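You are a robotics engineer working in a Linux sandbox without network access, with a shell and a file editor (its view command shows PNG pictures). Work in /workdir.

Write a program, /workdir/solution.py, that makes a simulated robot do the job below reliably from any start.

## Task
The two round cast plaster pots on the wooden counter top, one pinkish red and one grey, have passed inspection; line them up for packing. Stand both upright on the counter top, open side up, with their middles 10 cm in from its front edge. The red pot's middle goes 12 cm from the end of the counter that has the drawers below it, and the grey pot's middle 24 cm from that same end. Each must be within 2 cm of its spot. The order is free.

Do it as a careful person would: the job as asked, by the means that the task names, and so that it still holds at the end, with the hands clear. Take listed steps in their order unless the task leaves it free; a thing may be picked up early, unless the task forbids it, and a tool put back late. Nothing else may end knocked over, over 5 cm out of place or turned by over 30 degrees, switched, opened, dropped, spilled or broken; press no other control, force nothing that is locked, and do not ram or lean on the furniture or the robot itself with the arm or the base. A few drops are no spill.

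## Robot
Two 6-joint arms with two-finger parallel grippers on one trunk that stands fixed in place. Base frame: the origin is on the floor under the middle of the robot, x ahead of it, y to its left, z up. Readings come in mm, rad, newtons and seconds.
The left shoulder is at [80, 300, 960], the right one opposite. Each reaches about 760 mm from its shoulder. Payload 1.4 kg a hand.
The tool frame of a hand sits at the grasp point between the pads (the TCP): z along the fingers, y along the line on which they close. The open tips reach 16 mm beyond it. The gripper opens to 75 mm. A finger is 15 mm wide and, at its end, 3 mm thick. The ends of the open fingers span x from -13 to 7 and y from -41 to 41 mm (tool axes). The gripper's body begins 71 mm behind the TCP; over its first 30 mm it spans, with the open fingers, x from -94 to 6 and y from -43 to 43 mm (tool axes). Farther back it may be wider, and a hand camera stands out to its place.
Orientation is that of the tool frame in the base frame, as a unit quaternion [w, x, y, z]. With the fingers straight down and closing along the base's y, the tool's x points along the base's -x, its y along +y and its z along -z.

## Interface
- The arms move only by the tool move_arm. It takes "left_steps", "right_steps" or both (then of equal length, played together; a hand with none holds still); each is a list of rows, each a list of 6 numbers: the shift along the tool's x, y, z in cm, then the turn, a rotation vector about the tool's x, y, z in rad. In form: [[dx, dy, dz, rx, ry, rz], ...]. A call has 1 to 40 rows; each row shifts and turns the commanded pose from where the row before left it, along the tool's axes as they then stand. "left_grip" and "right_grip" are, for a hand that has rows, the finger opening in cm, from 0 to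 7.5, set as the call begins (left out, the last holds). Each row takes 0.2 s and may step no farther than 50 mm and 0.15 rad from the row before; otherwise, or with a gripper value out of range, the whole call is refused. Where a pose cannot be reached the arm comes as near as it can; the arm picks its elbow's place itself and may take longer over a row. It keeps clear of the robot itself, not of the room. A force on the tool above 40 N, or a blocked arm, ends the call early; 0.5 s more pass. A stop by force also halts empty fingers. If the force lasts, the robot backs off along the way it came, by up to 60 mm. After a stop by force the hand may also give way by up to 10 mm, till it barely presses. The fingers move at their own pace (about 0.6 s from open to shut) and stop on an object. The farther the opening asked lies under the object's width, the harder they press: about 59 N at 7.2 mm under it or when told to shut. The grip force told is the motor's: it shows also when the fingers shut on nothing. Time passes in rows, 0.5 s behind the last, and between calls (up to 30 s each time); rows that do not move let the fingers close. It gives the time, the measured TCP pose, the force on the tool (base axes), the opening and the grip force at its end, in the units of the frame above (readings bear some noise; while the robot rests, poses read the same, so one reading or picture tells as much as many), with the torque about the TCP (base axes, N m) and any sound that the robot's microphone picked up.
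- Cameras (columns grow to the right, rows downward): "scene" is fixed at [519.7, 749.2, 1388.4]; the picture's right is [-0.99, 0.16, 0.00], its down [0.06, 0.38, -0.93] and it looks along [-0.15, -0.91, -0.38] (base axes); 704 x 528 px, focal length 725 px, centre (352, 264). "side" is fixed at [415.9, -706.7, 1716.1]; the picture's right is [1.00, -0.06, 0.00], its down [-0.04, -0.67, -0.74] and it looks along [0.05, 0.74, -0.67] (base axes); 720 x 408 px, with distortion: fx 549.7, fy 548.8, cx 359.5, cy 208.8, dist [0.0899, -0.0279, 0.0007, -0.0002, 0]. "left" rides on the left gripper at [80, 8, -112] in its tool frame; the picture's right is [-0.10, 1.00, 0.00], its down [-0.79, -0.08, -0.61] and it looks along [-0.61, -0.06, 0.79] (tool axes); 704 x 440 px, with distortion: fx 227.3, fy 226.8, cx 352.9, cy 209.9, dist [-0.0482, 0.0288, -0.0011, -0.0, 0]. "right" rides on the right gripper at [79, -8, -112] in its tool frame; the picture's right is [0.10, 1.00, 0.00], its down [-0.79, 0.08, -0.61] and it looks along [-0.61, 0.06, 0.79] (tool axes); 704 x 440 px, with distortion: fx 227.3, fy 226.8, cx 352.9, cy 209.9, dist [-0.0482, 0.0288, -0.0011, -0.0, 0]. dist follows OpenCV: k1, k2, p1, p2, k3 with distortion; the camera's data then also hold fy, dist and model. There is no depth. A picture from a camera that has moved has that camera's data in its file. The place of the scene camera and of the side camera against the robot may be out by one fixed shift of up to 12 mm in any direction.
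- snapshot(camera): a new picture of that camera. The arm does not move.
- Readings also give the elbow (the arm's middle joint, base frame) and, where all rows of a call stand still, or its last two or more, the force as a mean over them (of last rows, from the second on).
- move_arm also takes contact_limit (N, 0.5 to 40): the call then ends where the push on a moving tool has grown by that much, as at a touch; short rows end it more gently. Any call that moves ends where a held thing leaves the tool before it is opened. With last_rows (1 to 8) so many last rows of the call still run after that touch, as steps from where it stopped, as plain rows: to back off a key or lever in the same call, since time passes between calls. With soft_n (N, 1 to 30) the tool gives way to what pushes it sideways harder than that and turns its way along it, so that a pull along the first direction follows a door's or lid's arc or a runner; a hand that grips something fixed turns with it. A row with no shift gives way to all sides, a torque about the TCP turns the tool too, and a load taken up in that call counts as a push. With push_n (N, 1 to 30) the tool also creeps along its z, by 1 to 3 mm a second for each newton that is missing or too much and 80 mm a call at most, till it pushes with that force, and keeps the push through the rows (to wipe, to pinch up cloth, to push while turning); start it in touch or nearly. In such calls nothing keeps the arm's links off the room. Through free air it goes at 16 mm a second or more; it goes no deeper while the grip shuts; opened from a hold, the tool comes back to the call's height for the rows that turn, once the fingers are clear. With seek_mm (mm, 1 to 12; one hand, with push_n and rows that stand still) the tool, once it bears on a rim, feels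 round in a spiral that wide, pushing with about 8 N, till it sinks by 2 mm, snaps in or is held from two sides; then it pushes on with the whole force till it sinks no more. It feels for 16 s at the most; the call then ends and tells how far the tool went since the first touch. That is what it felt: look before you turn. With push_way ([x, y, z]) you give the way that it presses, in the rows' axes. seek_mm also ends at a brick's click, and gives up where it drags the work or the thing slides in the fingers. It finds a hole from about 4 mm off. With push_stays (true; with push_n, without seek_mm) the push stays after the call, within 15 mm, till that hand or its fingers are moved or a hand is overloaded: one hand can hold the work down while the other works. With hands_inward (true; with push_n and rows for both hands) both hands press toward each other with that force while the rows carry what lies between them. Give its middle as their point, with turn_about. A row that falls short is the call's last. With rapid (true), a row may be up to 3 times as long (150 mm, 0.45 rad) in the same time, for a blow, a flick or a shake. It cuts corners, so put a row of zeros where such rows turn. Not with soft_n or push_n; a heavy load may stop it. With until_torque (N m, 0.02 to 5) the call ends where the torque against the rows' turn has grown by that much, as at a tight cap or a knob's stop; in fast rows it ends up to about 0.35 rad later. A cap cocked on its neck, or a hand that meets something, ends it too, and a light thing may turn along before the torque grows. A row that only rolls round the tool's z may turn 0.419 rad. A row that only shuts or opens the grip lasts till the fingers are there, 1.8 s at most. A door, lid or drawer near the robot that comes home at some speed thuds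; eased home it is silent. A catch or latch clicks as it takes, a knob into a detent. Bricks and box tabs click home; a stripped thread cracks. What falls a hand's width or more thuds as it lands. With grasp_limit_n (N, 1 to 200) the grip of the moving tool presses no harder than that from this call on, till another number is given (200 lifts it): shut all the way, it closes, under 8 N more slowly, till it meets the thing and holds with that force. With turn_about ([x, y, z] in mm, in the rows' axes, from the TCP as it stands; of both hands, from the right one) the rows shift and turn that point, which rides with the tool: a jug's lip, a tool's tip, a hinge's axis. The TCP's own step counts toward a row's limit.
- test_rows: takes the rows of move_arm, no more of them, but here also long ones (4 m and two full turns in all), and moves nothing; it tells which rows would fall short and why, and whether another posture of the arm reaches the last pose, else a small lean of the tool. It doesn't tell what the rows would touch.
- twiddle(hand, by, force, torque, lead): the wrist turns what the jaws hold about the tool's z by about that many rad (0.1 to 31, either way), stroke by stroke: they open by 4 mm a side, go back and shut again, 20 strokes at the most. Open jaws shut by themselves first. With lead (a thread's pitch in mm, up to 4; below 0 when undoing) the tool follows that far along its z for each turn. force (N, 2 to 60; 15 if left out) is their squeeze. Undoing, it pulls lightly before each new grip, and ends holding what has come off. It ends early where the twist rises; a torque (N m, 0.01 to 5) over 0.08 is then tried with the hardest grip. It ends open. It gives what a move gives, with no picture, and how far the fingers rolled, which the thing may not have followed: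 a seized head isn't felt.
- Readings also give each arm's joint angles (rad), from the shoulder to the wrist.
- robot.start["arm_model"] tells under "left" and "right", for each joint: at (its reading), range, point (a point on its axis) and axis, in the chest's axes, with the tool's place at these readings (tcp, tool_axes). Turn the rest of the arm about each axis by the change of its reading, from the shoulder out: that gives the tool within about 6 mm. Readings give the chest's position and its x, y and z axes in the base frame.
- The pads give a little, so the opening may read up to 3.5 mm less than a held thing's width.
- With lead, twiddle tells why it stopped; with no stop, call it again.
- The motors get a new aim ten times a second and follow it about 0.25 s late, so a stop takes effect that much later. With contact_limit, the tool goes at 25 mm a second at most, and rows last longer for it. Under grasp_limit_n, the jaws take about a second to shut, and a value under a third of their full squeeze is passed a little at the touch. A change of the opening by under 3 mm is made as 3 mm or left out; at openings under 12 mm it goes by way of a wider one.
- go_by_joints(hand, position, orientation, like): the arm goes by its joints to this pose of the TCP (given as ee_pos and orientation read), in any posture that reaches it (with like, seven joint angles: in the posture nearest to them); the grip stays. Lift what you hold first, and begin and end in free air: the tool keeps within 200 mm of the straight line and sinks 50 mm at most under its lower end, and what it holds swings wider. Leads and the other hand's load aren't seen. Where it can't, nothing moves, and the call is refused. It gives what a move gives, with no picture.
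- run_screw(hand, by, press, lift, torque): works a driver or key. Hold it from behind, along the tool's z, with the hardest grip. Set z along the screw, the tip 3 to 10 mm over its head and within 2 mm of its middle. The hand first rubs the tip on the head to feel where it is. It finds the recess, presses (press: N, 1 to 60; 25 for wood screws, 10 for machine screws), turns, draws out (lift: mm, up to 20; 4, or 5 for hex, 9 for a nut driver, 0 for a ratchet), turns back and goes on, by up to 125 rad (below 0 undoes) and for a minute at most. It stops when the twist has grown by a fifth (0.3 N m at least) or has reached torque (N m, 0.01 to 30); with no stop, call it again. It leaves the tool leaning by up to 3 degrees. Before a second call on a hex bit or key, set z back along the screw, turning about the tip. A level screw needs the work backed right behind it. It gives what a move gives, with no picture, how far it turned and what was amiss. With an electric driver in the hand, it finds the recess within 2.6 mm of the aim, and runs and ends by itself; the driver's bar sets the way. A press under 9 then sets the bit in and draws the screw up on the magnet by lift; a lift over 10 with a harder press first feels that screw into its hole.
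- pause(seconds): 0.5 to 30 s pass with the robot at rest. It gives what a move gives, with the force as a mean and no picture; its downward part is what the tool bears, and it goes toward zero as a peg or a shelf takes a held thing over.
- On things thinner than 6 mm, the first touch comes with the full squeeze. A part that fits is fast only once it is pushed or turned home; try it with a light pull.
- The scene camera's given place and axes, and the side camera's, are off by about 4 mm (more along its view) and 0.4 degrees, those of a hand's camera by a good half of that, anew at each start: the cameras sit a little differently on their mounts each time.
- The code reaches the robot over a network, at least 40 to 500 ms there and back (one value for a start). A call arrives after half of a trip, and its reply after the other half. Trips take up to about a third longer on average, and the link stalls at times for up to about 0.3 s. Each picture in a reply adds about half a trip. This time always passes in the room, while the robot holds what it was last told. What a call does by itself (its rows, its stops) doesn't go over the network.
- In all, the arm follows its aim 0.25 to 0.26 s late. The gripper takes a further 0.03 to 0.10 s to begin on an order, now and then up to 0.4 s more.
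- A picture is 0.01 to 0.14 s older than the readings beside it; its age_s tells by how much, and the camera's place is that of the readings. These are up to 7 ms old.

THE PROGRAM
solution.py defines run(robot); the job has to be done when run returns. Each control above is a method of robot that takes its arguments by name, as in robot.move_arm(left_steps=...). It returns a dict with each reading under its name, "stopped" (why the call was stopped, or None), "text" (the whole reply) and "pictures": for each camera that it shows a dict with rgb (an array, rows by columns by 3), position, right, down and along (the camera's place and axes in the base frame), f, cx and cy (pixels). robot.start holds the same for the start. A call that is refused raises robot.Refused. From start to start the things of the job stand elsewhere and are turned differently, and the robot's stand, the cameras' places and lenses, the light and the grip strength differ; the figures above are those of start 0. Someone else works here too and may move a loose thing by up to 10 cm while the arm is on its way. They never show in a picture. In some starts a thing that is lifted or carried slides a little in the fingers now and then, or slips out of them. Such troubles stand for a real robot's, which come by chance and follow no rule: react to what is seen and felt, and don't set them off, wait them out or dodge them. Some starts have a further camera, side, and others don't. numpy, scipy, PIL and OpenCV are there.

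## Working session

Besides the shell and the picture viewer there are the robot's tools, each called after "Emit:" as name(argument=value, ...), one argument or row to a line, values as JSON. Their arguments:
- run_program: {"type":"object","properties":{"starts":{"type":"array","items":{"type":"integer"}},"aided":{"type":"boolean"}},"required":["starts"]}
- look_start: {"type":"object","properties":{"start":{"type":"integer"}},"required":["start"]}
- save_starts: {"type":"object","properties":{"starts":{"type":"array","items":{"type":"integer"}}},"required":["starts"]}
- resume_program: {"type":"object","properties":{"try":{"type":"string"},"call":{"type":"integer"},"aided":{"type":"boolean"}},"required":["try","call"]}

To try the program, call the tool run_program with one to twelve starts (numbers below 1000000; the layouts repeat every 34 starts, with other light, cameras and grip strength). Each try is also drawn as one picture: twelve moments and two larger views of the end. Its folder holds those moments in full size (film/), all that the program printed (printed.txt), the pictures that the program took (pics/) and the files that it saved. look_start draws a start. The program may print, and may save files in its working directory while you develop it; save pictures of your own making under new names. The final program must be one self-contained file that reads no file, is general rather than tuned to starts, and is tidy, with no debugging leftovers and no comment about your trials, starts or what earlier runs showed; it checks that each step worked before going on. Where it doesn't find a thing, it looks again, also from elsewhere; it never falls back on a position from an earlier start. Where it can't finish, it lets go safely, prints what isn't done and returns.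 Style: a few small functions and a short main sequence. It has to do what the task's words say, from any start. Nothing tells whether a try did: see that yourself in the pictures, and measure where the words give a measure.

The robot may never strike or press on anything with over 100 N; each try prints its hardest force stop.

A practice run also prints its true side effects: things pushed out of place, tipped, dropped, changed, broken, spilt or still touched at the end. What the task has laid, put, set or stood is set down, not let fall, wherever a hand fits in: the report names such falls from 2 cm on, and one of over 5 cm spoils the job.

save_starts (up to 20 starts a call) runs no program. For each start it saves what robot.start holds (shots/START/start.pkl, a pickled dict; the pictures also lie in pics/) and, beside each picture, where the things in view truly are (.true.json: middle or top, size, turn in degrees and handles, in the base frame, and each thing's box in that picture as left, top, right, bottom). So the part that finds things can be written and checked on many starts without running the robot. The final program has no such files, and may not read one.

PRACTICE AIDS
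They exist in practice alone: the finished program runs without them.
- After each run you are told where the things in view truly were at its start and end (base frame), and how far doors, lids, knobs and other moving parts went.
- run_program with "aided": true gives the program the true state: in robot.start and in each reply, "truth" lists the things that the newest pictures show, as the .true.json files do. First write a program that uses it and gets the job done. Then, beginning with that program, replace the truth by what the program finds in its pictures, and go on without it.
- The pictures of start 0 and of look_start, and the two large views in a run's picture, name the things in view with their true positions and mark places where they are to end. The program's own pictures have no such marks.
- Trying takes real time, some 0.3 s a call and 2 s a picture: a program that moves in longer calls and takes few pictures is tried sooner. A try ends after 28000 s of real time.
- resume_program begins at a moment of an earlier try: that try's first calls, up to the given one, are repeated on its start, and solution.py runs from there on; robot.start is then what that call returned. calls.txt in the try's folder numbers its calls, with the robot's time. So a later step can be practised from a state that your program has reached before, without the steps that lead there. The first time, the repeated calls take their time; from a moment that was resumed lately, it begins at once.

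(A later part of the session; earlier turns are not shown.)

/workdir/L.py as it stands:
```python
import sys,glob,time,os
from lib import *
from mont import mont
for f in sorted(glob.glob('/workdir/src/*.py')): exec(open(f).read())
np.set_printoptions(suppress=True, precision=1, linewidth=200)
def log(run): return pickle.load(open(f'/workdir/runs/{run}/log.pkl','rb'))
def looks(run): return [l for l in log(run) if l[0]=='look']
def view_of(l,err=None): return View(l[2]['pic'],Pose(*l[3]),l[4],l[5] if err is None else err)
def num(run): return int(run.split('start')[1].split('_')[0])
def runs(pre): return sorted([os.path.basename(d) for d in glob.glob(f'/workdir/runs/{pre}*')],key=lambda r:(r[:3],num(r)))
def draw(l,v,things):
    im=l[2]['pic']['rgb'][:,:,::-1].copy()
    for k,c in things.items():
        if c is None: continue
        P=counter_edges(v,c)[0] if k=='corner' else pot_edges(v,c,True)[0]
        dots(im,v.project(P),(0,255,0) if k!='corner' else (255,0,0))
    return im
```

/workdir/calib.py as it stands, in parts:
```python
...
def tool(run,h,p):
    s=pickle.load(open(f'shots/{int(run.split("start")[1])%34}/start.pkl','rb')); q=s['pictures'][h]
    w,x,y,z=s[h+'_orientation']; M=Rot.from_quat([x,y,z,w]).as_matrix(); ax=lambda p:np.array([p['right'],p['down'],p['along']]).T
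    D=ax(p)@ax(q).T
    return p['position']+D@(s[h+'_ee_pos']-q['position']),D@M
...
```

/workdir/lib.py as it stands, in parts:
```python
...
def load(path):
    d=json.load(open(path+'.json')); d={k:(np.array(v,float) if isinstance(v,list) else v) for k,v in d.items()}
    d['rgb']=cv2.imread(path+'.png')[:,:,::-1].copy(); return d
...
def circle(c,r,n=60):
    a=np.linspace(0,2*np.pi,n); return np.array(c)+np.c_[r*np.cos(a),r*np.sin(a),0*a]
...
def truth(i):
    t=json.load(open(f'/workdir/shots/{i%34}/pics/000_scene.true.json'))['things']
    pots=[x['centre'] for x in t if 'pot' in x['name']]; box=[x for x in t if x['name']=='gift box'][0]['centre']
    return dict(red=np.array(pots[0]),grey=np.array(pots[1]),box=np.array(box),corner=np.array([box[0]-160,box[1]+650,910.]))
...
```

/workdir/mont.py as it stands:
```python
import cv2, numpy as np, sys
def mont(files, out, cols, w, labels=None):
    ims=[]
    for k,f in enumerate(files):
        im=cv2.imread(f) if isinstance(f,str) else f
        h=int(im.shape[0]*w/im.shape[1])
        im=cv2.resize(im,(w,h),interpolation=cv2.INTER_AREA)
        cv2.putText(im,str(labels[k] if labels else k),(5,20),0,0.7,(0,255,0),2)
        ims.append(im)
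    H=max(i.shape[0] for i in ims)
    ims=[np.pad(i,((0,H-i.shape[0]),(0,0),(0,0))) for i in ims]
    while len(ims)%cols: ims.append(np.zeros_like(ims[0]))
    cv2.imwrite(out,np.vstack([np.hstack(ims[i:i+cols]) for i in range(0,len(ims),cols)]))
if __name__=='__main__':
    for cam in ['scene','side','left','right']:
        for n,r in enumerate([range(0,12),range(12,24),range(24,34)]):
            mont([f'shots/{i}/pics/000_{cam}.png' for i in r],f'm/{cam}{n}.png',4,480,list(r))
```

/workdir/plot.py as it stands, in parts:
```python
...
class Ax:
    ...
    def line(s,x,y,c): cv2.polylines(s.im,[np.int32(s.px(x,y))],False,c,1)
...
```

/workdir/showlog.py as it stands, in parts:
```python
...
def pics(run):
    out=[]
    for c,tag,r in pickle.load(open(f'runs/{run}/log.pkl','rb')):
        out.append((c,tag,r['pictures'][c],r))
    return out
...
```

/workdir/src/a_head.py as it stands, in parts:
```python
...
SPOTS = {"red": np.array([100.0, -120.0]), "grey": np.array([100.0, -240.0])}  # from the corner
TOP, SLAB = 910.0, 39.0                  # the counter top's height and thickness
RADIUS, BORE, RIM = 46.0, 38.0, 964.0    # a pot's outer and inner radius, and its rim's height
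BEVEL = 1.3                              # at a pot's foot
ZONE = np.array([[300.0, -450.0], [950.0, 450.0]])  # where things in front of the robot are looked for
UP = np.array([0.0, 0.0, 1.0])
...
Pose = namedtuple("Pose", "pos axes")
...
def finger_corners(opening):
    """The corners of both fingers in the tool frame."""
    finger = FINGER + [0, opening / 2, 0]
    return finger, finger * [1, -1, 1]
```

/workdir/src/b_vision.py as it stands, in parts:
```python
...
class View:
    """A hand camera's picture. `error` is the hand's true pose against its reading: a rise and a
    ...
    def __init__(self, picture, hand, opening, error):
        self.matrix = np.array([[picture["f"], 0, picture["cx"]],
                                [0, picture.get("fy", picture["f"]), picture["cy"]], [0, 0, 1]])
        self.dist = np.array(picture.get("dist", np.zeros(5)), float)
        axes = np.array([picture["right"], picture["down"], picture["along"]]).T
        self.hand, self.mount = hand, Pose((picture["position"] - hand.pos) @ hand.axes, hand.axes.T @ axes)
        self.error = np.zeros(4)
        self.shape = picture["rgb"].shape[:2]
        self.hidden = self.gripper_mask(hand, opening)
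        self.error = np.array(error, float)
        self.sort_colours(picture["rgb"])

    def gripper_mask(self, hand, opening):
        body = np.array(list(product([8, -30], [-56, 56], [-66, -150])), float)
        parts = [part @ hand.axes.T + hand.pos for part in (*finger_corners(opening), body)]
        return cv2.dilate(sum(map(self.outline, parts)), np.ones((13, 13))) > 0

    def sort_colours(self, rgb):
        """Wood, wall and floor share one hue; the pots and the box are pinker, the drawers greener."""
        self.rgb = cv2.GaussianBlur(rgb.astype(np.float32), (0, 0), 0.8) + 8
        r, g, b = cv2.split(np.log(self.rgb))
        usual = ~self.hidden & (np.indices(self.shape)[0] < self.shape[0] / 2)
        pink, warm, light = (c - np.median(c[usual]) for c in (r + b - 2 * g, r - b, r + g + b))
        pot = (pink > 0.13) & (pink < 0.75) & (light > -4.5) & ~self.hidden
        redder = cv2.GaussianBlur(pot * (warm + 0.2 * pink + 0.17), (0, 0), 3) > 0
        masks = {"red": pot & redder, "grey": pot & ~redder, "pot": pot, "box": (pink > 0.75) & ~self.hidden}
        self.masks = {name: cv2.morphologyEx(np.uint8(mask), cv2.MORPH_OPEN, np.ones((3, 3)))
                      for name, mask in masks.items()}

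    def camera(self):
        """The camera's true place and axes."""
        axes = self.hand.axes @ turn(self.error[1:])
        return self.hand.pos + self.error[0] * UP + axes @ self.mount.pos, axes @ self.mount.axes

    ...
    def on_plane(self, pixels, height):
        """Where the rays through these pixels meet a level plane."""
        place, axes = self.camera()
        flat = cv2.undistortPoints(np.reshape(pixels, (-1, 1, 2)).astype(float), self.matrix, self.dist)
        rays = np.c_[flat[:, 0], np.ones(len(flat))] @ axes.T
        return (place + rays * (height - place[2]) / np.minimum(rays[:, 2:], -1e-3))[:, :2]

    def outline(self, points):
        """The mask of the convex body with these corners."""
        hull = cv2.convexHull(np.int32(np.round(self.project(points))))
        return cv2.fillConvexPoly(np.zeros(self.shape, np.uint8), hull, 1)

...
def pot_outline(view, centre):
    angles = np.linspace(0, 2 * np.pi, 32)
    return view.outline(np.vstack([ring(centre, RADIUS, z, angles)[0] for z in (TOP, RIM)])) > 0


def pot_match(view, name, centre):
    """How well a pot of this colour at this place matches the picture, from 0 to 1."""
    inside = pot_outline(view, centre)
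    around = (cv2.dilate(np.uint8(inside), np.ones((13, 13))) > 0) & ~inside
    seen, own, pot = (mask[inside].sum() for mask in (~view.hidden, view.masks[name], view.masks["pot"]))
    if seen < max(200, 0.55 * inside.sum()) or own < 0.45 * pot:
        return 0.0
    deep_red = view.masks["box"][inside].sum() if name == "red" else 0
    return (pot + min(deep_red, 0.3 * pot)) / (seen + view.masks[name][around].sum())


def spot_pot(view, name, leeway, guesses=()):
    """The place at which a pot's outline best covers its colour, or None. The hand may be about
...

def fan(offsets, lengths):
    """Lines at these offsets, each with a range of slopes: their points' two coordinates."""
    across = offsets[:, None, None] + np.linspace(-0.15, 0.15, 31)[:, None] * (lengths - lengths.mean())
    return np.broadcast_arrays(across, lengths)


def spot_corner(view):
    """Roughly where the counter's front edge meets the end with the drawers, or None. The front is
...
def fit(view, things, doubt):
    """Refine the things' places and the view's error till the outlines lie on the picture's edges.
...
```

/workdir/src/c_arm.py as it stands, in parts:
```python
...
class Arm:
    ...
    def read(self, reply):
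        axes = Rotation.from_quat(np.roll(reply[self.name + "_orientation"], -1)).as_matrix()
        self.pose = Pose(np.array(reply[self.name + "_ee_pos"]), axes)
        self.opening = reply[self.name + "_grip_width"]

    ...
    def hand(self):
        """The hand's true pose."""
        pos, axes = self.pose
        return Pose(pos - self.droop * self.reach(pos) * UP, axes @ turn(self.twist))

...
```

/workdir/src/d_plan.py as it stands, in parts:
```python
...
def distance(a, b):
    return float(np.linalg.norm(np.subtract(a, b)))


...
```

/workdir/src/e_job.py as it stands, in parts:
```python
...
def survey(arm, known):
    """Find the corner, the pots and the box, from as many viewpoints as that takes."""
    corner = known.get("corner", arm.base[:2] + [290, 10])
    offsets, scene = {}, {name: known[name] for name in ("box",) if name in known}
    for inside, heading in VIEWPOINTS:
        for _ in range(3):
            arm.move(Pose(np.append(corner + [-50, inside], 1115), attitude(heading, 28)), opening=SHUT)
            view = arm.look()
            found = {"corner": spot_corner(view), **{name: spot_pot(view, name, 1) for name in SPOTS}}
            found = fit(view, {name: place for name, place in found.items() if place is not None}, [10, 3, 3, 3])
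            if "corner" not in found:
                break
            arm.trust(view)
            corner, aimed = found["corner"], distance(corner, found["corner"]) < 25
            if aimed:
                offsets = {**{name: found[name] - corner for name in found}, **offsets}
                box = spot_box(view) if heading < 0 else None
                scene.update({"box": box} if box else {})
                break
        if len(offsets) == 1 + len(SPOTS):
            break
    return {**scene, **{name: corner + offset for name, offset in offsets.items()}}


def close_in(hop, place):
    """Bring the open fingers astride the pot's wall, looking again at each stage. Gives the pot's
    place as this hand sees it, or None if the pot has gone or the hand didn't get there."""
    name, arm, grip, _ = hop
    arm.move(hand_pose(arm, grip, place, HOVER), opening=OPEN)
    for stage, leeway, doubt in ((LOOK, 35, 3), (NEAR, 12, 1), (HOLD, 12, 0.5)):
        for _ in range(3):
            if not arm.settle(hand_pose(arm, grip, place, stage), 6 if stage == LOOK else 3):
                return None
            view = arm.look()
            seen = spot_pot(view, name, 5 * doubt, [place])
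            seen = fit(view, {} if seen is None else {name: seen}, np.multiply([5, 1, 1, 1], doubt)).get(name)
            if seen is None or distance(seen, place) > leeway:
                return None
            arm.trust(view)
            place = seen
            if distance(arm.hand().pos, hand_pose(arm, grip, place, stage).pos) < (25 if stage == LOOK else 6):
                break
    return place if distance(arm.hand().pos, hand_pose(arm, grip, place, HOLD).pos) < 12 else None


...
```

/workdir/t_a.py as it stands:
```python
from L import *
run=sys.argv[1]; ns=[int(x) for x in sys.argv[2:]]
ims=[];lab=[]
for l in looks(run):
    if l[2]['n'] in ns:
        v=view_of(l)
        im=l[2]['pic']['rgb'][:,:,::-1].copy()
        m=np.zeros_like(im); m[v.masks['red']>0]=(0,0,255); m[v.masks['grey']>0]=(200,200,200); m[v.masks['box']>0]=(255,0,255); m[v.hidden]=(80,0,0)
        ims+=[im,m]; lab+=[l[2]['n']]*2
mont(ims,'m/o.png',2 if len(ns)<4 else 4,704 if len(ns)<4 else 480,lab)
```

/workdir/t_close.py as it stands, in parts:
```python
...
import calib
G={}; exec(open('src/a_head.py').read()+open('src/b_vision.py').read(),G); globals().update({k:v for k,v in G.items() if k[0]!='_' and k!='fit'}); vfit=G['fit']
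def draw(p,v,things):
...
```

View /workdir/m/o.png

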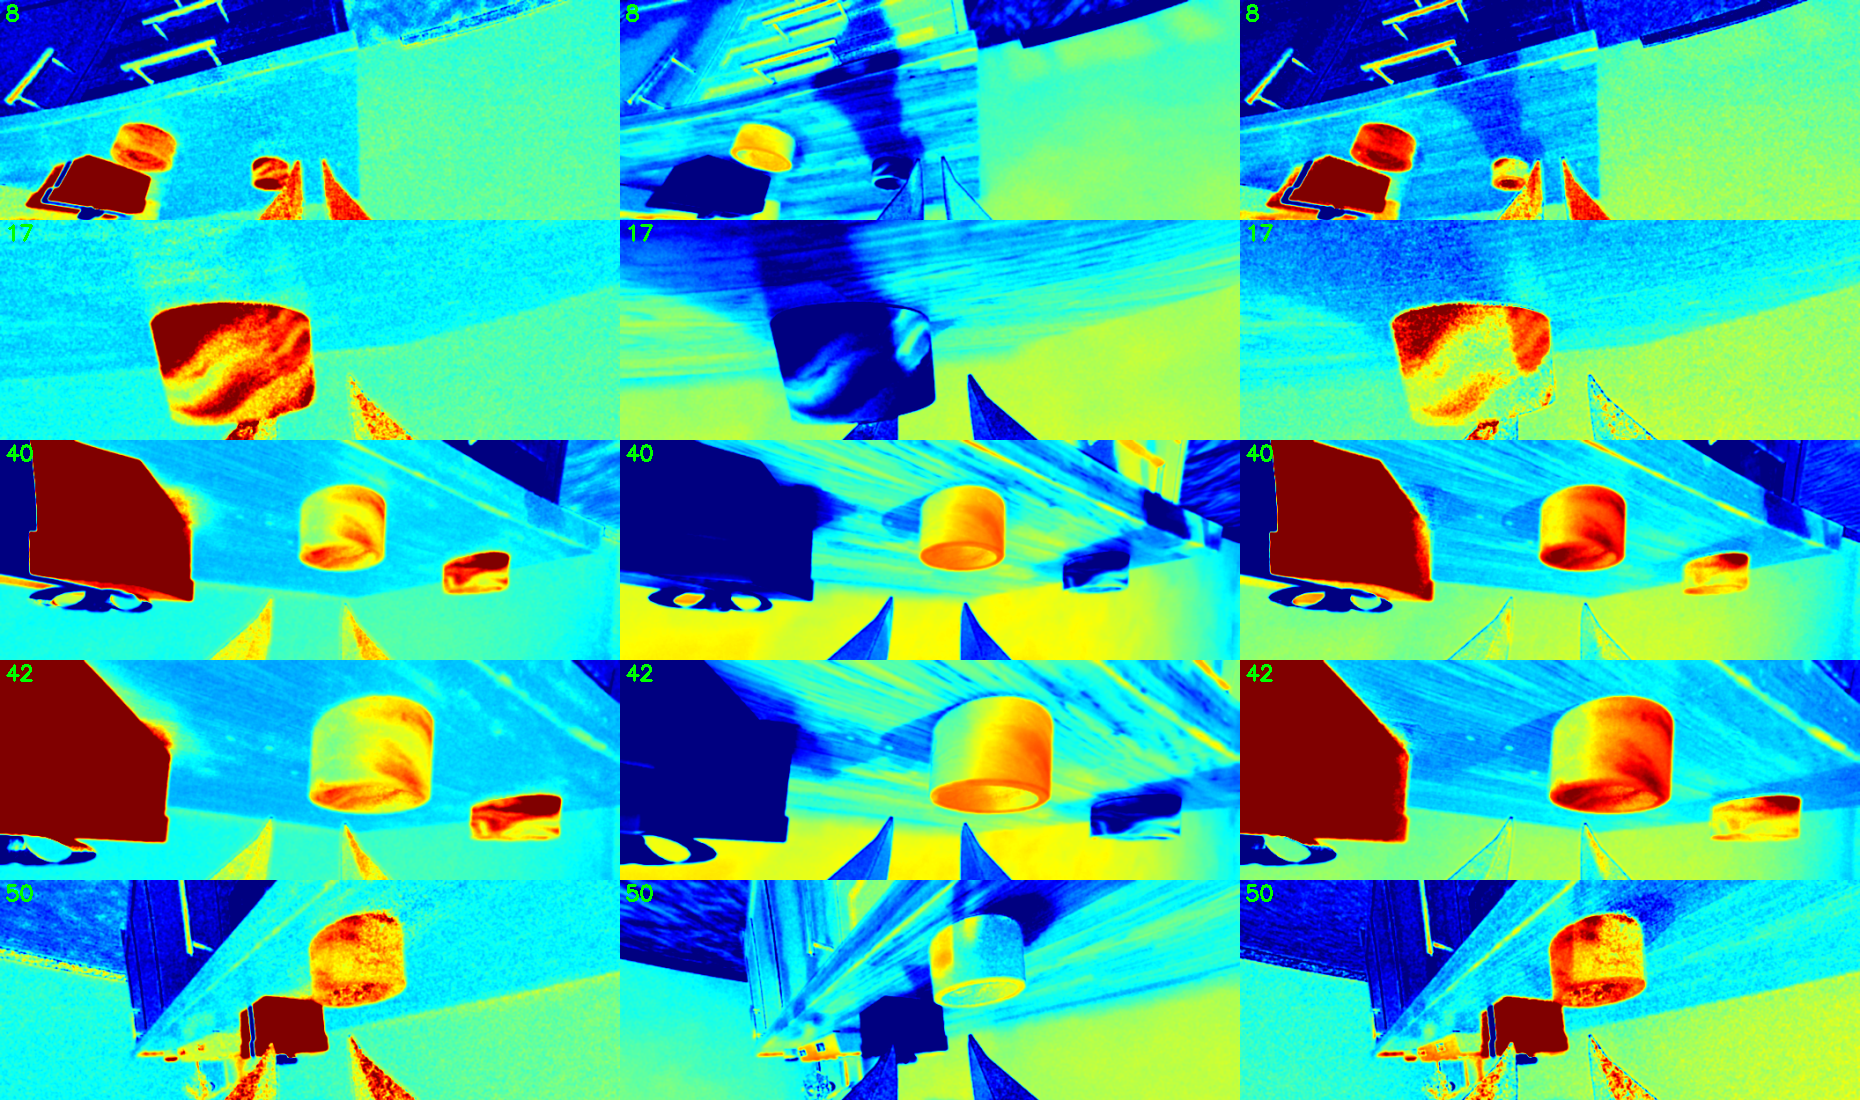

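```bash
cd /workdir; cat > data.py <<'E'
from L import *
import calib, showlog
def old():
    for run in runs('004'):
        T=truth(num(run))
        for (c,tag,p,r) in [x for x in showlog.pics(run) if x[0] in('left','right')]:
            tcp,M=calib.tool(run,c,p)
            yield run,tag,dict(pic=p),Pose(tcp,M),r[c+'_grip_width'] if r and c+'_grip_width' in r else 75,np.zeros(4),{k:T[k][:2] for k in SPOTS}
def new(pres):
    for pre in pres:
      for run in runs(pre):
        for l in looks(run):
            t=l[2]['truth']; T={k:truth(num(run))[k][:2] for k in SPOTS}
            if t:
                t=t['things'] if isinstance(t,dict) else t
                for x in t:
                    if 'pot' in x['name']: T['red' if 'red' in x['name'] else 'grey']=np.array(x['centre'][:2])
            yield run,l[2]['n'],l[2],Pose(*l[3]),l[4],l[5],T
if __name__=='__main__':
    print(sum(1 for _ in old()),sum(1 for _ in new(['006','007'])))
    l=looks('007_start40')[0]; print(l[2]['truth'])
E
python3 data.py; cat showlog.py | head -30
```

```text
90 77
[{'name': 'candle pot', 'centre': [735.0, 70.0, 937.0], 'size': [92.0, 92.0, 54.0], 'yaw': 65.0, 'tilt': 0, 'foot_top_z': [910.0, 964.0]}, {'name': 'candle pot', 'centre': [555.0, -112.0, 937.0], 'size': [92.0, 92.0, 54.0], 'yaw': -81.0, 'tilt': 0, 'foot_top_z': [910.0, 964.0]}, {'name': 'box lid', 'centre': [640.0, -350.0, 1007.0], 'size': [139.0, 139.0, 52.0], 'yaw': -82.0, 'tilt': 0, 'foot_top_z': [981.0, 1033.0]}, {'name': 'gift box', 'centre': [640.0, -350.0, 958.0], 'size': [131.0, 131.0, 97.0], 'yaw': -82.0, 'tilt': 0, 'foot_top_z': [910.0, 1007.0]}]
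import sys
from lib import *
from mont import mont
def pics(run):
    out=[]
    for c,tag,r in pickle.load(open(f'runs/{run}/log.pkl','rb')):
        out.append((c,tag,r['pictures'][c],r))
    return out
if __name__=='__main__':
    ims=[];lab=[]
    for run in sys.argv[1:]:
        for c,tag,p,r in pics(run):
            if c in('left','right'): ims.append(p['rgb'][:,:,::-1].copy()); lab.append(run[4:]+c[0]+tag)
    mont(ims,'m/o.png',5,400,lab)
```

```bash
cd /workdir; cp -r src src_v1; python3 - <<'E'
s=open('data.py').read()
a=s.index('def new'); b=s.index("if __name__")
s=s[:a]+'''def new(pres):
    for pre in pres:
      for run in runs(pre):
        T={k:truth(num(run))[k][:2] for k in SPOTS}
        for l in looks(run):
            P=[np.array(x['centre'][:2]) for x in l[2]['truth'] or [] if 'pot' in x['name']]; T=dict(T)
            if len(P)==2: T=dict(zip(SPOTS,P))
            elif P: T[min(T,key=lambda k:distance(T[k],P[0]))]=P[0]
            yield run,l[2]['n'],l[2],Pose(*l[3]),l[4],l[5],T
'''
open('data.py','w').write(s)
s=open('src/b_vision.py').read()
a=s.index('        self.error = np.array(error, float)\n'); b=s.index('    def camera(self)')
s=s[:a]+'''        self.error = np.array(error, float)
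        self.rgb = cv2.GaussianBlur(picture["rgb"].astype(np.float32), (0, 0), 0.8) + 8
        self.sort_colours()

    def gripper_mask(self, hand, opening):
        body = np.array(list(product([8, -30], [-56, 56], [-66, -150])), float)
        parts = [part @ hand.axes.T + hand.pos for part in (*finger_corners(opening), body)]
        return cv2.dilate(sum(map(self.outline, parts)), np.ones((13, 13))) > 0

    def sort_colours(self):
        """Wood and wall are of one hue each; the pots are a little pinker than either, the box much."""
        hues = np.log(cv2.GaussianBlur(self.rgb, (0, 0), 1.2)) @ HUES
        wood = (self.outline(list(product(*WOOD, [TOP]))) > 0) & ~self.hidden
        wood &= hues[..., 0] <= np.percentile(hues[wood, 0], 70)
        self.hues = hues - np.median(hues[wood], axis=0)
        pink = self.hues[..., 0]
        smooth = np.where(self.hidden, 1, cv2.GaussianBlur(pink, (0, 0), 5))
        backdrop = cv2.morphologyEx(smooth, cv2.MORPH_OPEN, np.ones((161, 161))).clip(0, 0.09)
        self.box = (pink > 0.8) & ~self.hidden
        self.likeness = ((pink - backdrop - 0.085) / 0.04).clip(-1, 1) * ~(self.box | self.hidden)

'''+s[b:]
open('src/b_vision.py','w').write(s)
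s=open('src/a_head.py').read()
s=s.replace("UP = np","""WOOD = (450.0, 900.0), (-450.0, 200.0)   # x and y where there is counter top, wherever the robot stands
HUES = np.array([[1.0, 1, 1], [-2, 0, 1], [1, -1, 1]])  # log RGB to pinkness, warmth and light
UP = np""")
open('src/a_head.py','w').write(s)
E
cat > t_m.py <<'E'
from data import *
D=list(old())+list(new(['006','007']))
import random; random.seed(int(sys.argv[1])); 
S=random.sample(D,22)+[d for d in D if d[0]=='007_start40' and d[1] in(17,40,42,50)]
ims=[];lab=[]
for run,n,l,pose,op,err,T in S:
    t0=time.time(); v=View(l['pic'],pose,op,err)
    m=cv2.cvtColor(np.uint8(v.likeness*127+127),cv2.COLOR_GRAY2BGR); m[v.box]=(255,0,255)
    ims+=[l['pic']['rgb'][:260,:,::-1].copy(),m[:260]]; lab+=[run[9:]+' '+str(n),'']
print(time.time()-t0)
mont(ims,'m/o.png',6,330,lab)
E
python3 t_m.py 0
```

```text
0.05914616584777832
```

View /workdir/m/o.png

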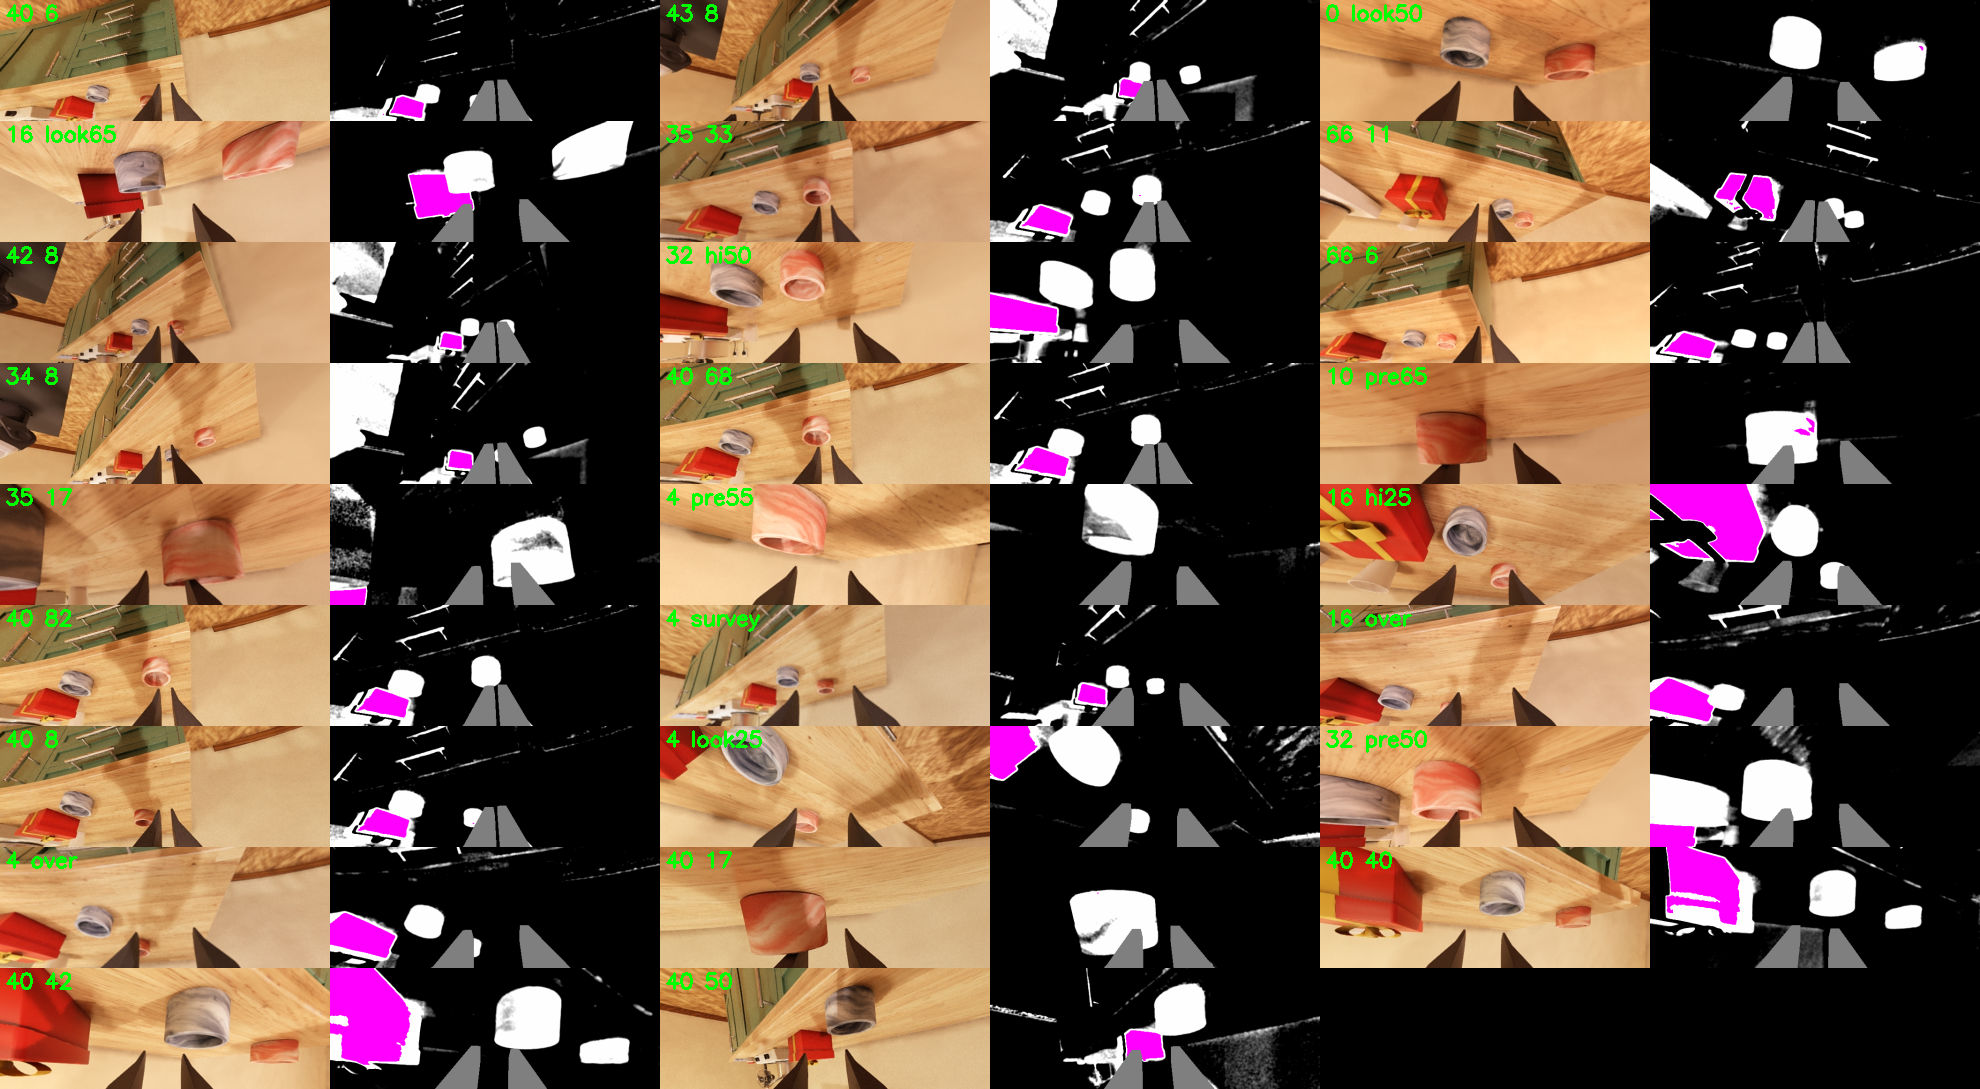

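```bash
cd /workdir; python3 - <<'E'
s=open('src/b_vision.py').read()
s=s.replace('''        self.likeness = ((pink - backdrop - 0.085) / 0.04).clip(-1, 1) * ~(self.box | self.hidden)
''','''        unsure = (cv2.dilate(np.uint8(self.box), np.ones((7, 7))) > 0) | self.hidden
        self.likeness = ((pink - backdrop - 0.085) / 0.04).clip(-1, 1) * ~unsure
''')
a=s.index('def pot_match'); b=s.index('def fan(')
s=s[:a]+'''def pot_near(view, guess, leeway):
    """The place near `guess` at which a pot's outline best covers the pot-coloured pixels, or None.
    The hand may be about `leeway` higher or lower than thought."""
    rise = view.error[0]

    def misfit(state):
        view.error[0] = rise + state[2] * leeway / 15
        return (state[2] / 5) ** 2 - view.likeness[pot_outline(view, state[:2])].sum()

    simplex = np.append(guess, 0) + 15 * np.eye(4, 3)
    options = dict(initial_simplex=simplex, xatol=1, fatol=5, maxfev=150)
    state = minimize(misfit, simplex[3], method="Nelder-Mead", options=options).x
    misfit(state)
    inside = pot_outline(view, state[:2])
    around = (cv2.dilate(np.uint8(inside), np.ones((17, 17))) > 0) & ~inside
    seen = (inside & ~view.hidden).sum()
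    view.q = (seen / max(1, inside.sum()), view.likeness[inside].mean(), view.likeness[around].mean())
    filled = seen > max(200, 0.55 * inside.sum()) and view.likeness[inside].sum() > 0.45 * seen
    if filled and view.likeness[around].mean() < 0:
        return state[:2]
    view.error[0] = rise
    return None


'''+s[b:]
s=s.replace('view.masks["box"]','np.uint8(view.box)')
open('src/b_vision.py','w').write(s)
E
cat > t_id.py <<'E'
from data import *
D=list(old())+list(new(sys.argv[1:]))
X=[]
for run,n,l,pose,op,err,T in D:
    for k in SPOTS:
        v=View(l['pic'],pose,op,err)
        if pot_outline(v,T[k]).sum()<200 or (T[k]-v.camera()[0][:2])@v.hand.axes[:2,2]<0: continue
        p=pot_near(v,T[k],10)
        if p is None or distance(p,T[k])>45: continue
        m=cv2.erode(np.uint8(pot_outline(v,p)&~v.hidden),np.ones((5,5)))>0
        h=v.hues[m]
        X.append((run,n,k,m.sum(),*np.median(h,0),*np.percentile(h[:,0],[20,80]),*v.q))
pickle.dump(X,open('m/id.pkl','wb'))
im=np.full((600,1200,3),255,np.uint8)
for x in X:
    c=(0,0,255) if x[2]=='red' else (90,90,90)
    cv2.circle(im,(int(x[4]*700),int(300-x[5]*300)),3,c,-1)
    cv2.circle(im,(int(600+300+x[6]*90),int(300-(x[5]+x[4])*200)),3,c,-1)
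cv2.line(im,(0,300),(1200,300),(0,0,0))
cv2.imwrite('m/o.png',im); print(len(X))
E
time python3 t_id.py 006 007
```

```text
250<string>:133: RuntimeWarning: Mean of empty slice.
numpy/_core/_methods.py:144: RuntimeWarning: invalid value encountered in scalar divide
  ret = ret.dtype.type(ret / rcount)

real	0m25.641s
user	0m25.377s
sys	0m0.436s
```

View /workdir/m/o.png

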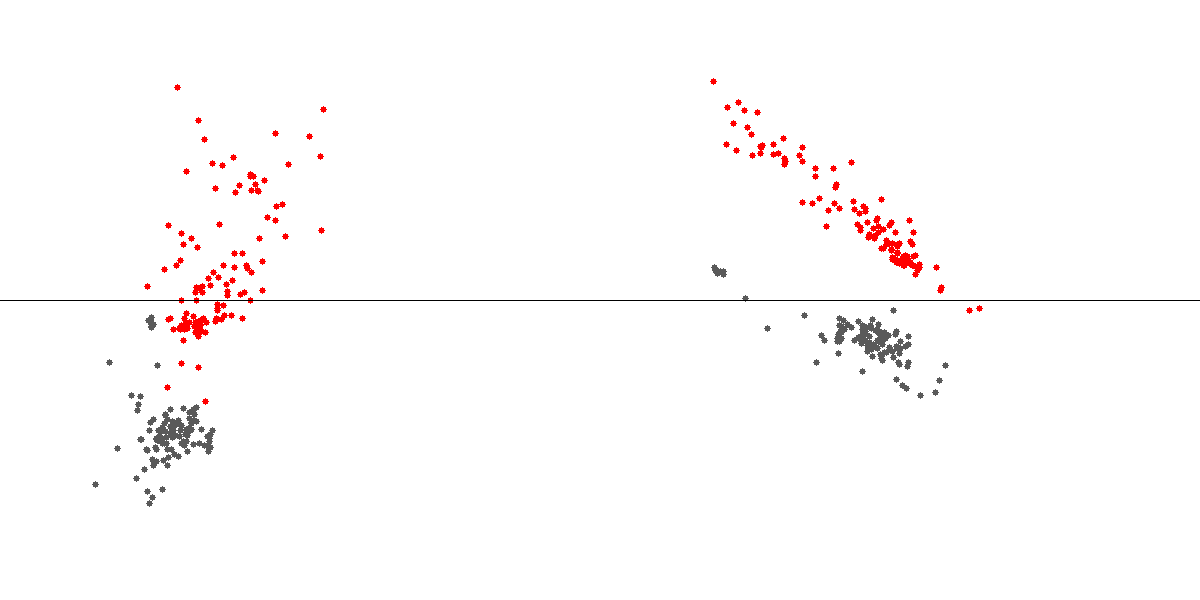

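```bash
cd /workdir; python3 - <<'E'
import pickle,numpy as np
X=pickle.load(open('m/id.pkl','rb'))
for k in('red','grey'):
    r=np.array([x[4]+x[5]+0.28*x[6] for x in X if x[2]==k]); print(k,np.percentile(r,[0,2,50,98,100]).round(2))
q=np.array([x[-3:] for x in X]); print(np.percentile(q,[0,2,10,50,90,98,100],axis=0).round(2))
s=open('src/b_vision.py').read()
a=s.index('    inside = pot_outline(view, state[:2])'); b=s.index('def fan(')
s=s[:a]+'''    inside = pot_outline(view, state[:2])
    around = (cv2.dilate(np.uint8(inside), np.ones((17, 17))) > 0) & ~inside
    seen = (inside & ~view.hidden).sum()
    filled = seen > max(200, 0.55 * inside.sum()) and view.likeness[inside].sum() > 0.45 * seen
    if filled and view.likeness[around].sum() < 0:
        return state[:2]
    view.error[0] = rise
    return None


def colour_of(view, centre):
    """Which pot this is. Shade warms every colour, so the light counts too."""
    hues = view.hues[pot_outline(view, centre) & ~view.hidden]
    return "red" if np.median(hues, axis=0) @ [1, 1, 0.28] > 0 else "grey"


def spot_pots(view):
    """The rough places of the pots in sight, by name: the thickest pot-coloured patches that fit."""
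    depth, pots = cv2.distanceTransform(np.uint8(view.likeness > 0), cv2.DIST_L2, 5), {}
    rows, columns = np.nonzero((depth > 5) & (depth == cv2.dilate(depth, np.ones((21, 21)))))
    for guess in view.on_plane(np.c_[columns, rows][np.argsort(-depth[rows, columns])], (TOP + RIM) / 2):
        if np.all((ZONE[0] < guess) & (guess < ZONE[1])) and len(pots) < len(SPOTS):
            place = pot_near(view, guess, 1)
            if place is not None and all(distance(place, other) > 70 for other in pots.values()):
                pots.setdefault(colour_of(view, place), place)
    return pots


'''+s[b:]
open('src/b_vision.py','w').write(s)
E
cat > t_sp.py <<'E'
from data import *
D=[d for d in old() if d[1] in('survey','over')]+[d for d in new(sys.argv[1:]) if d[4]<20]
ims=[];lab=[];cnt=0
for run,n,l,pose,op,err,T in D:
    v=View(l['pic'],pose,op,err); t0=time.time()
    P=spot_pots(v); bad=[]
    for k in SPOTS:
        o=pot_outline(v,T[k]); vis=(o&~v.hidden).sum()/max(1,o.sum())
        if k in P and distance(P[k],T[k])>45: bad.append((k,'wrong',P[k].round(),T[k]))
        if k not in P and vis>0.75 and o.sum()>250: bad.append((k,'miss',round(vis,2)))
    cnt+=len(P)
    if bad: print(run,n,bad); ims.append(draw([0,0,l],v,P)[:280]); lab.append(run[9:]+' '+str(n))
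print(len(D),cnt,time.time()-t0)
if ims: mont(ims,'m/o.png',3,600,lab)
E
python3 t_sp.py 006 007
```

```text
red [0.14 0.17 0.25 0.49 0.54]
grey [-0.57 -0.47 -0.29 -0.18 -0.07]
[[ 0.55  0.45 -0.99]
 [ 0.6   0.56 -0.97]
 [ 0.88  0.75 -0.93]
 [ 1.    0.95 -0.75]
 [ 1.    0.98 -0.55]
 [ 1.    0.99 -0.43]
 [ 1.    1.   -0.11]]
004_start0 survey [('grey', 'wrong', array([ 733., -160.]), array([ 674., -140.]))]
004_start3 survey [('grey', 'wrong', array([596., -97.]), array([ 547., -116.]))]
004_start4 survey [('grey', 'wrong', array([ 479., -175.]), array([463., -83.]))]
004_start6 survey [('red', 'wrong', array([672.,  39.]), array([735.,  70.]))]
004_start10 survey [('red', 'wrong', array([910.,  27.]), array([739., 115.])), ('grey', 'wrong', array([ 460., -184.]), array([ 432., -124.]))]
004_start10 over [('red', 'wrong', array([840.,  75.]), array([739., 115.]))]
004_start10 survey [('red', 'wrong', array([766., 173.]), array([739., 115.]))]
004_start16 survey [('red', 'wrong', array([721., -79.]), array([ 665., -107.]))]
004_start32 survey [('red', 'wrong', array([675., -33.]), array([618.,   0.]))]
006_start34 6 [('grey', 'wrong', array([ 733., -153.]), array([ 674., -140.]))]
006_start37 11 [('grey', 'wrong', array([610., -95.]), array([ 547., -116.]))]
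006_start37 13 [('red', 'wrong', array([ 804., -120.]), array([ 750., -127.]))]
006_start40 11 [('red', 'wrong', array([653.,  34.]), array([735.,  70.]))]
006_start40 13 [('red', 'wrong', array([682.,  52.]), array([735.,  70.]))]
006_start42 11 [('red', 'wrong', array([576., -87.]), array([641., -47.]))]
006_start42 13 [('red', 'wrong', array([595., -73.]), array([641., -47.]))]
006_start43 6 [('red', 'wrong', array([623.,  86.]), array([662.,  55.]))]
006_start44 8 [('red', 'wrong', array([912.,  48.]), array([739., 115.])), ('grey', 'wrong', array([ 471., -205.]), array([ 432., -124.]))]
006_start44 11 [('red', 'wrong', array([796., 174.]), array([739., 115.]))]
006_start50 13 [('red', 'wrong', array([724., -75.]), array([ 665., -107.]))]
006_start52 6 [('red', 'miss', np.float64(1.0))]
006_start52 13 [('red', 'miss', np.float64(1.0)), ('grey', 'wrong', array([668., -92.]), array([ 610., -109.]))]
006_start66 8 [('red', 'wrong', array([684., -34.]), array([618.,   0.]))]
75 123 0.029422760009765625
```

```bash
cd /workdir; cat t_sur.py; python3 - <<'E'
s=open('t_a.py').read()
s=s.replace("m=np.zeros_like(im); m[v.masks['red']>0]=(0,0,255); m[v.masks['grey']>0]=(200,200,200); m[v.masks['box']>0]=(255,0,255); m[v.hidden]=(80,0,0)","m=cv2.cvtColor(np.uint8(v.likeness*127+127),cv2.COLOR_GRAY2BGR); m[v.box]=(255,0,255); im=im[:280]; m=m[:280]")
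open('t_a.py','w').write(s)
E
python3 t_a.py 006_start52 6 13
```

```text
from L import *
ims=[];lab=[]
for run in runs(sys.argv[1]):
    T=truth(num(run))
    for l in [looks(run)[int(k)] for k in sys.argv[2]]:
        v=view_of(l); t0=time.time(); c=spot_corner(v)
        if c is None: print(run,'no corner',v.debug); continue
        th={'corner':c}; c0=c.copy()
        for n in SPOTS:
            p=spot_pot(v,n,1)
            if p is not None: th[n]=p
        th=fit(v,th,[10,4,4,4]); c=th['corner']
        print(run[9:],'c0',c0-c,'c',c-T['corner'][:2],'dbg',np.round(v.debug[0],3),int(v.debug[1]-c0[1]),np.round(v.debug[2],3),v.debug[3],'err',v.error,[(n[0],(th[n]-c-(T[n]-T['corner'])[:2]).round().tolist(),round(float(pot_match(v,n,th[n])),2)) for n in SPOTS if n in th],list(v.support.values()),round(time.time()-t0,1))
        ims.append(draw(l,v,th)[:280]); lab.append(run[9:])
mont(ims,'m/o.png',3,620,lab)
```

View /workdir/m/o.png

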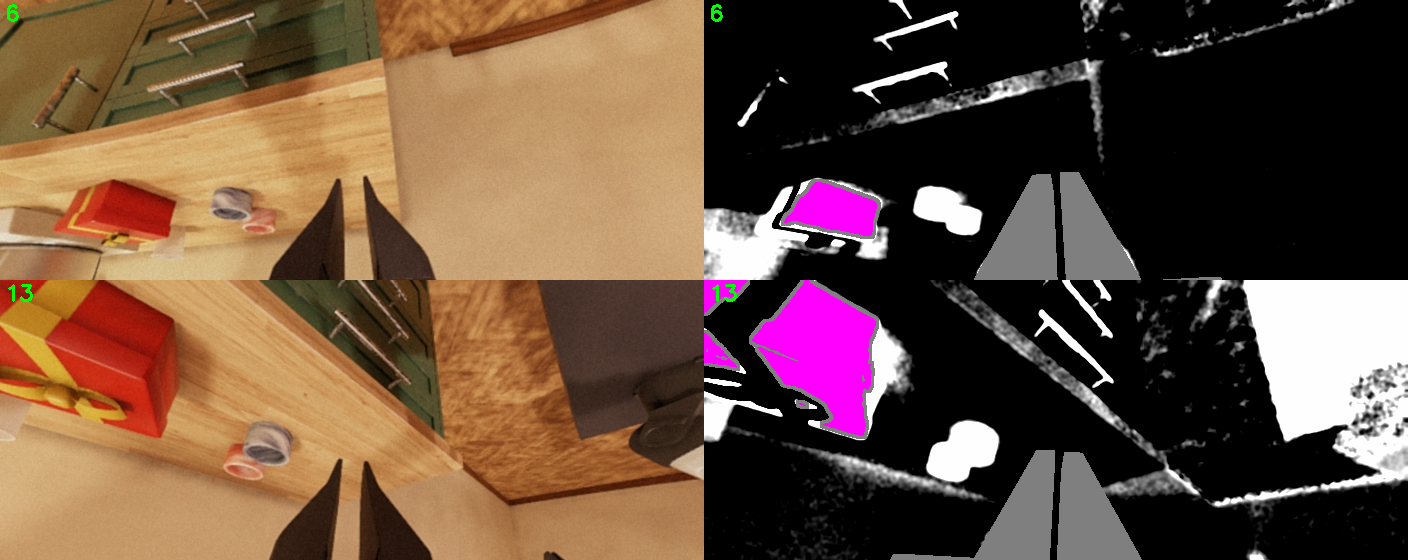

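```bash
cd /workdir; python3 - <<'E'
s=open('src/b_vision.py').read()
a=s.index('def spot_pots'); b=s.index('def fan(')
s=s[:a]+'''def spot_pots(view):
    """The rough places of the pots in sight, by name. The thickest pot-coloured patch is tried first;
    a pot that is found no longer counts for the next."""
    untried, pots = view.outline(list(product(*ZONE, [TOP, RIM]))), {}
    for _ in range(12):
        depth = cv2.distanceTransform(untried * (view.likeness > 0), cv2.DIST_L2, 5)
        _, radius, _, pixel = cv2.minMaxLoc(depth)
        if radius < 5 or len(pots) == len(SPOTS):
            break
        cv2.circle(untried, pixel, int(1.5 * radius), 0, -1)
        place = pot_near(view, view.on_plane(pixel, (TOP + RIM) / 2)[0], 1)
        if place is not None:
            pots.setdefault(colour_of(view, place), place)
            view.likeness[pot_outline(view, place)] = 0
    return pots


'''+s[b:]
s=s.replace('''    hues = view.hues[pot_outline(view, centre) & ~view.hidden]''','''    hues = view.hues[pot_outline(view, centre) & (view.likeness > 0)]''')
open('src/b_vision.py','w').write(s)
s=open('src/a_head.py').read()
s=s.replace("ZONE = np.array([[300.0, -450.0], [950.0, 450.0]])  # where things in front of the robot are looked for","ZONE = (300.0, 950.0), (-450.0, 450.0)   # x and y where the pots are looked for")
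open('src/a_head.py','w').write(s)
E
cat > t_sur.py <<'E'
from data import *
D=[d for d in new(sys.argv[1].split(',')) if d[4]<20]
ims=[];lab=[];E=[]
for run,n,l,pose,op,err,T in D:
    if pose.pos[1]<0: continue
    C=truth(num(run))['corner'][:2]
    v=View(l['pic'],pose,op,err); c=spot_corner(v); bad=[]
    if c is None: print(run,n,'no corner',np.round(v.debug,3)); continue
    P=spot_pots(v); th=fit(v,{'corner':c,**P},[10,3,3,3])
    if 'corner' not in th: print(run,n,'corner dropped',v.support); continue
    for k in SPOTS:
        o=pot_outline(v,T[k]-C+th['corner']); vis=(o&~v.hidden).sum()/max(1,o.sum())
        if k in th:
            e=th[k]-th['corner']-T[k]+C; E.append(e)
            if np.hypot(*e)>9: bad.append((k,'off',e.round(),T[k]-C,round(vis,2)))
        elif k in P: bad.append((k,'dropped',(P[k]-T[k]).round(),v.support[k],round(vis,2)))
        elif vis>0.75 and o.sum()>250: bad.append((k,'miss',round(vis,2)))
    if bad: print(run,n,bad); ims.append(draw([0,0,l],v,{**P,**th})[:280]); lab.append(run[9:]+' '+str(n))
print(len(E),np.mean(E,0),np.std(E,0))
if ims: mont(ims[:12],'m/o.png',3,600,lab)
E
python3 t_sur.py 006,007
python3 - <<'E'
from data import *
for run,n,px in (('006_start52',6,(170,237)),):
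    l=[l for l in looks(run) if l[2]['n']==n][0]; v=view_of(l); c=spot_corner(v); th=fit(v,{'corner':c,**spot_pots(v)},[10,3,3,3])
    print(v.on_plane(px,TOP)-th['corner'],v.on_plane((170,255),TOP+90)-th['corner'])
E
```

```text
006_start34 8 no corner [ 0.1 99.   0.   0. ]
006_start37 8 no corner [  0.1 174.    0.    0. ]
006_start40 8 no corner [  0.1 285.    0.    0. ]
006_start42 8 no corner [  0.1 198.    0.    0. ]
006_start43 8 no corner [  0.1 189.    0.    0. ]
006_start44 8 no corner [  0.1 123.    0.    0. ]
006_start50 8 no corner [  0.1 126.    0.    0. ]
006_start52 8 no corner [  0.1 177.    0.    0. ]
006_start66 8 [('red', 'off', array([ 18., -28.]), array([ 238., -200.]), np.float64(0.94))]
51 [-0.4  0.8] [2.9 4.3]
[[ 483.  -915.4]] [[ 427.2 -820.6]]
```

```bash
cd /workdir; sed -i 's/ZONE = (300.0, 950.0), (-450.0, 450.0)/ZONE = (300.0, 950.0), (-380.0, 450.0)/' src/a_head.py
python3 - <<'E'
s=open('src/e_job.py').read()
s=s.replace('''            found = {"corner": spot_corner(view), **{name: spot_pot(view, name, 1) for name in SPOTS}}
            found = fit(view, {name: place for name, place in found.items() if place is not None}, [10, 3, 3, 3])
''','''            rough = spot_corner(view)
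            found = {} if rough is None else fit(view, {"corner": rough, **spot_pots(view)}, [10, 3, 3, 3])
''')
s=s.replace("seen = spot_pot(view, name, 5 * doubt, [place])","seen = pot_near(view, place, 5 * doubt)")
open('src/e_job.py','w').write(s)
E
cat > t_cl.py <<'E'
from data import *
D=[d for d in old() if d[1][:2] in('lo','pr')]*('004' in sys.argv[1])+[d for d in new([p for p in sys.argv[1].split(',') if p!='004']) if d[4]>30]
ims=[];lab=[]
for run,n,l,pose,op,err,T in D:
    if run=='007_start40' and n>60: continue
    v=View(l['pic'],pose,op,err); tcp,M=pose
    k=min(SPOTS,key=lambda k:np.hypot(*(T[k]-tcp[:2]-(60 if tcp[2]>1005 else 0)*M[:2,2])))
    c0=pot_near(v,T[k],15); r0=v.error[0]
    th={} if c0 is None else fit(v,{k:c0},[15,3,3,3])
    s=v.support[k] if c0 is not None else (0,1)
    if k not in th or s[0]<0.78*s[1] or distance(c0,th[k])>6:
        print(run,n,k,None if c0 is None else c0-T[k],round(r0),th.get(k,T[k])-T[k],v.error,s); ims.append(draw([0,0,l],v,{k:th.get(k,c0)})[:250,100:600]); lab.append(run[9:]+' '+str(n))
print(len(D))
if ims: mont(ims[:16],'m/o.png',4,460,lab)
E
python3 t_cl.py 004,007
```

```text
004_start3 look65 red [-55.9  35.1] 51 [-68.4  37.7] [46.7 -0.1  2.4  3.2] (32, 55)
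004_start3 pre65 red [10.8 10.8] -60 [-1.3 -1.5] [-61.6  11.5   8.2  -0.2] (58, 64)
004_start3 look25 grey [17.  16.9] -33 [8.3 4. ] [-24.4   3.3   6.4  -0.2] (98, 100)
004_start4 look30 grey [-8.2  7.6] 7 [-0.8  6.4] [ 6.1 -1.7 -2.   0.3] (93, 100)
004_start4 look25 grey [194.3  81.7] 2 [196.1  73.1] [ 3.7  2.   0.9 -0.2] (53, 64)
004_start6 look25 grey [ 4.3 -7.6] 8 [ 8.5 -1.4] [ 6.4 -1.7 -2.2  0.2] (97, 100)
004_start10 pre65 red None 0 [0. 0.] [0. 0. 0. 0.] (0, 1)
004_start10 look35 grey [  0.6 -16.4] -26 [ -8.  -15.3] [-16.2   1.3   6.5  -0.3] (89, 95)
004_start10 pre35 grey [  2.1 -21.1] -21 [ -3.5 -18.6] [-20.8   1.7   6.7  -0.3] (82, 86)
004_start10 look25 grey [0.2 8.6] -3 [-5.   2.7] [-6.3  1.4  1.7 -0.2] (95, 100)
004_start10 pre25 grey [1.  5.8] -2 [-4.4  0.6] [-5.9  1.6  1.8 -0.2] (88, 93)
004_start16 look65 grey [ 1.2 -8.1] -6 [ 0.5 -0.2] [-4.4 -0.1  0.1  3.3] (59, 64)
004_start32 pre55 grey [  0.5 -16.7] -27 [ -2.5 -11.5] [-28.7   0.4   5.2  -1.1] (53, 58)
004_start32 pre50 red [4.7 4.2] -8 [4.2 1.5] [-9.   0.2  2.  -2.2] (73, 95)
007_start40 42 grey [4.2 0.3] 7 [ 2.9 -0.6] [ 4.9 -0.6 -2.9  3.6] (71, 98)
69
```

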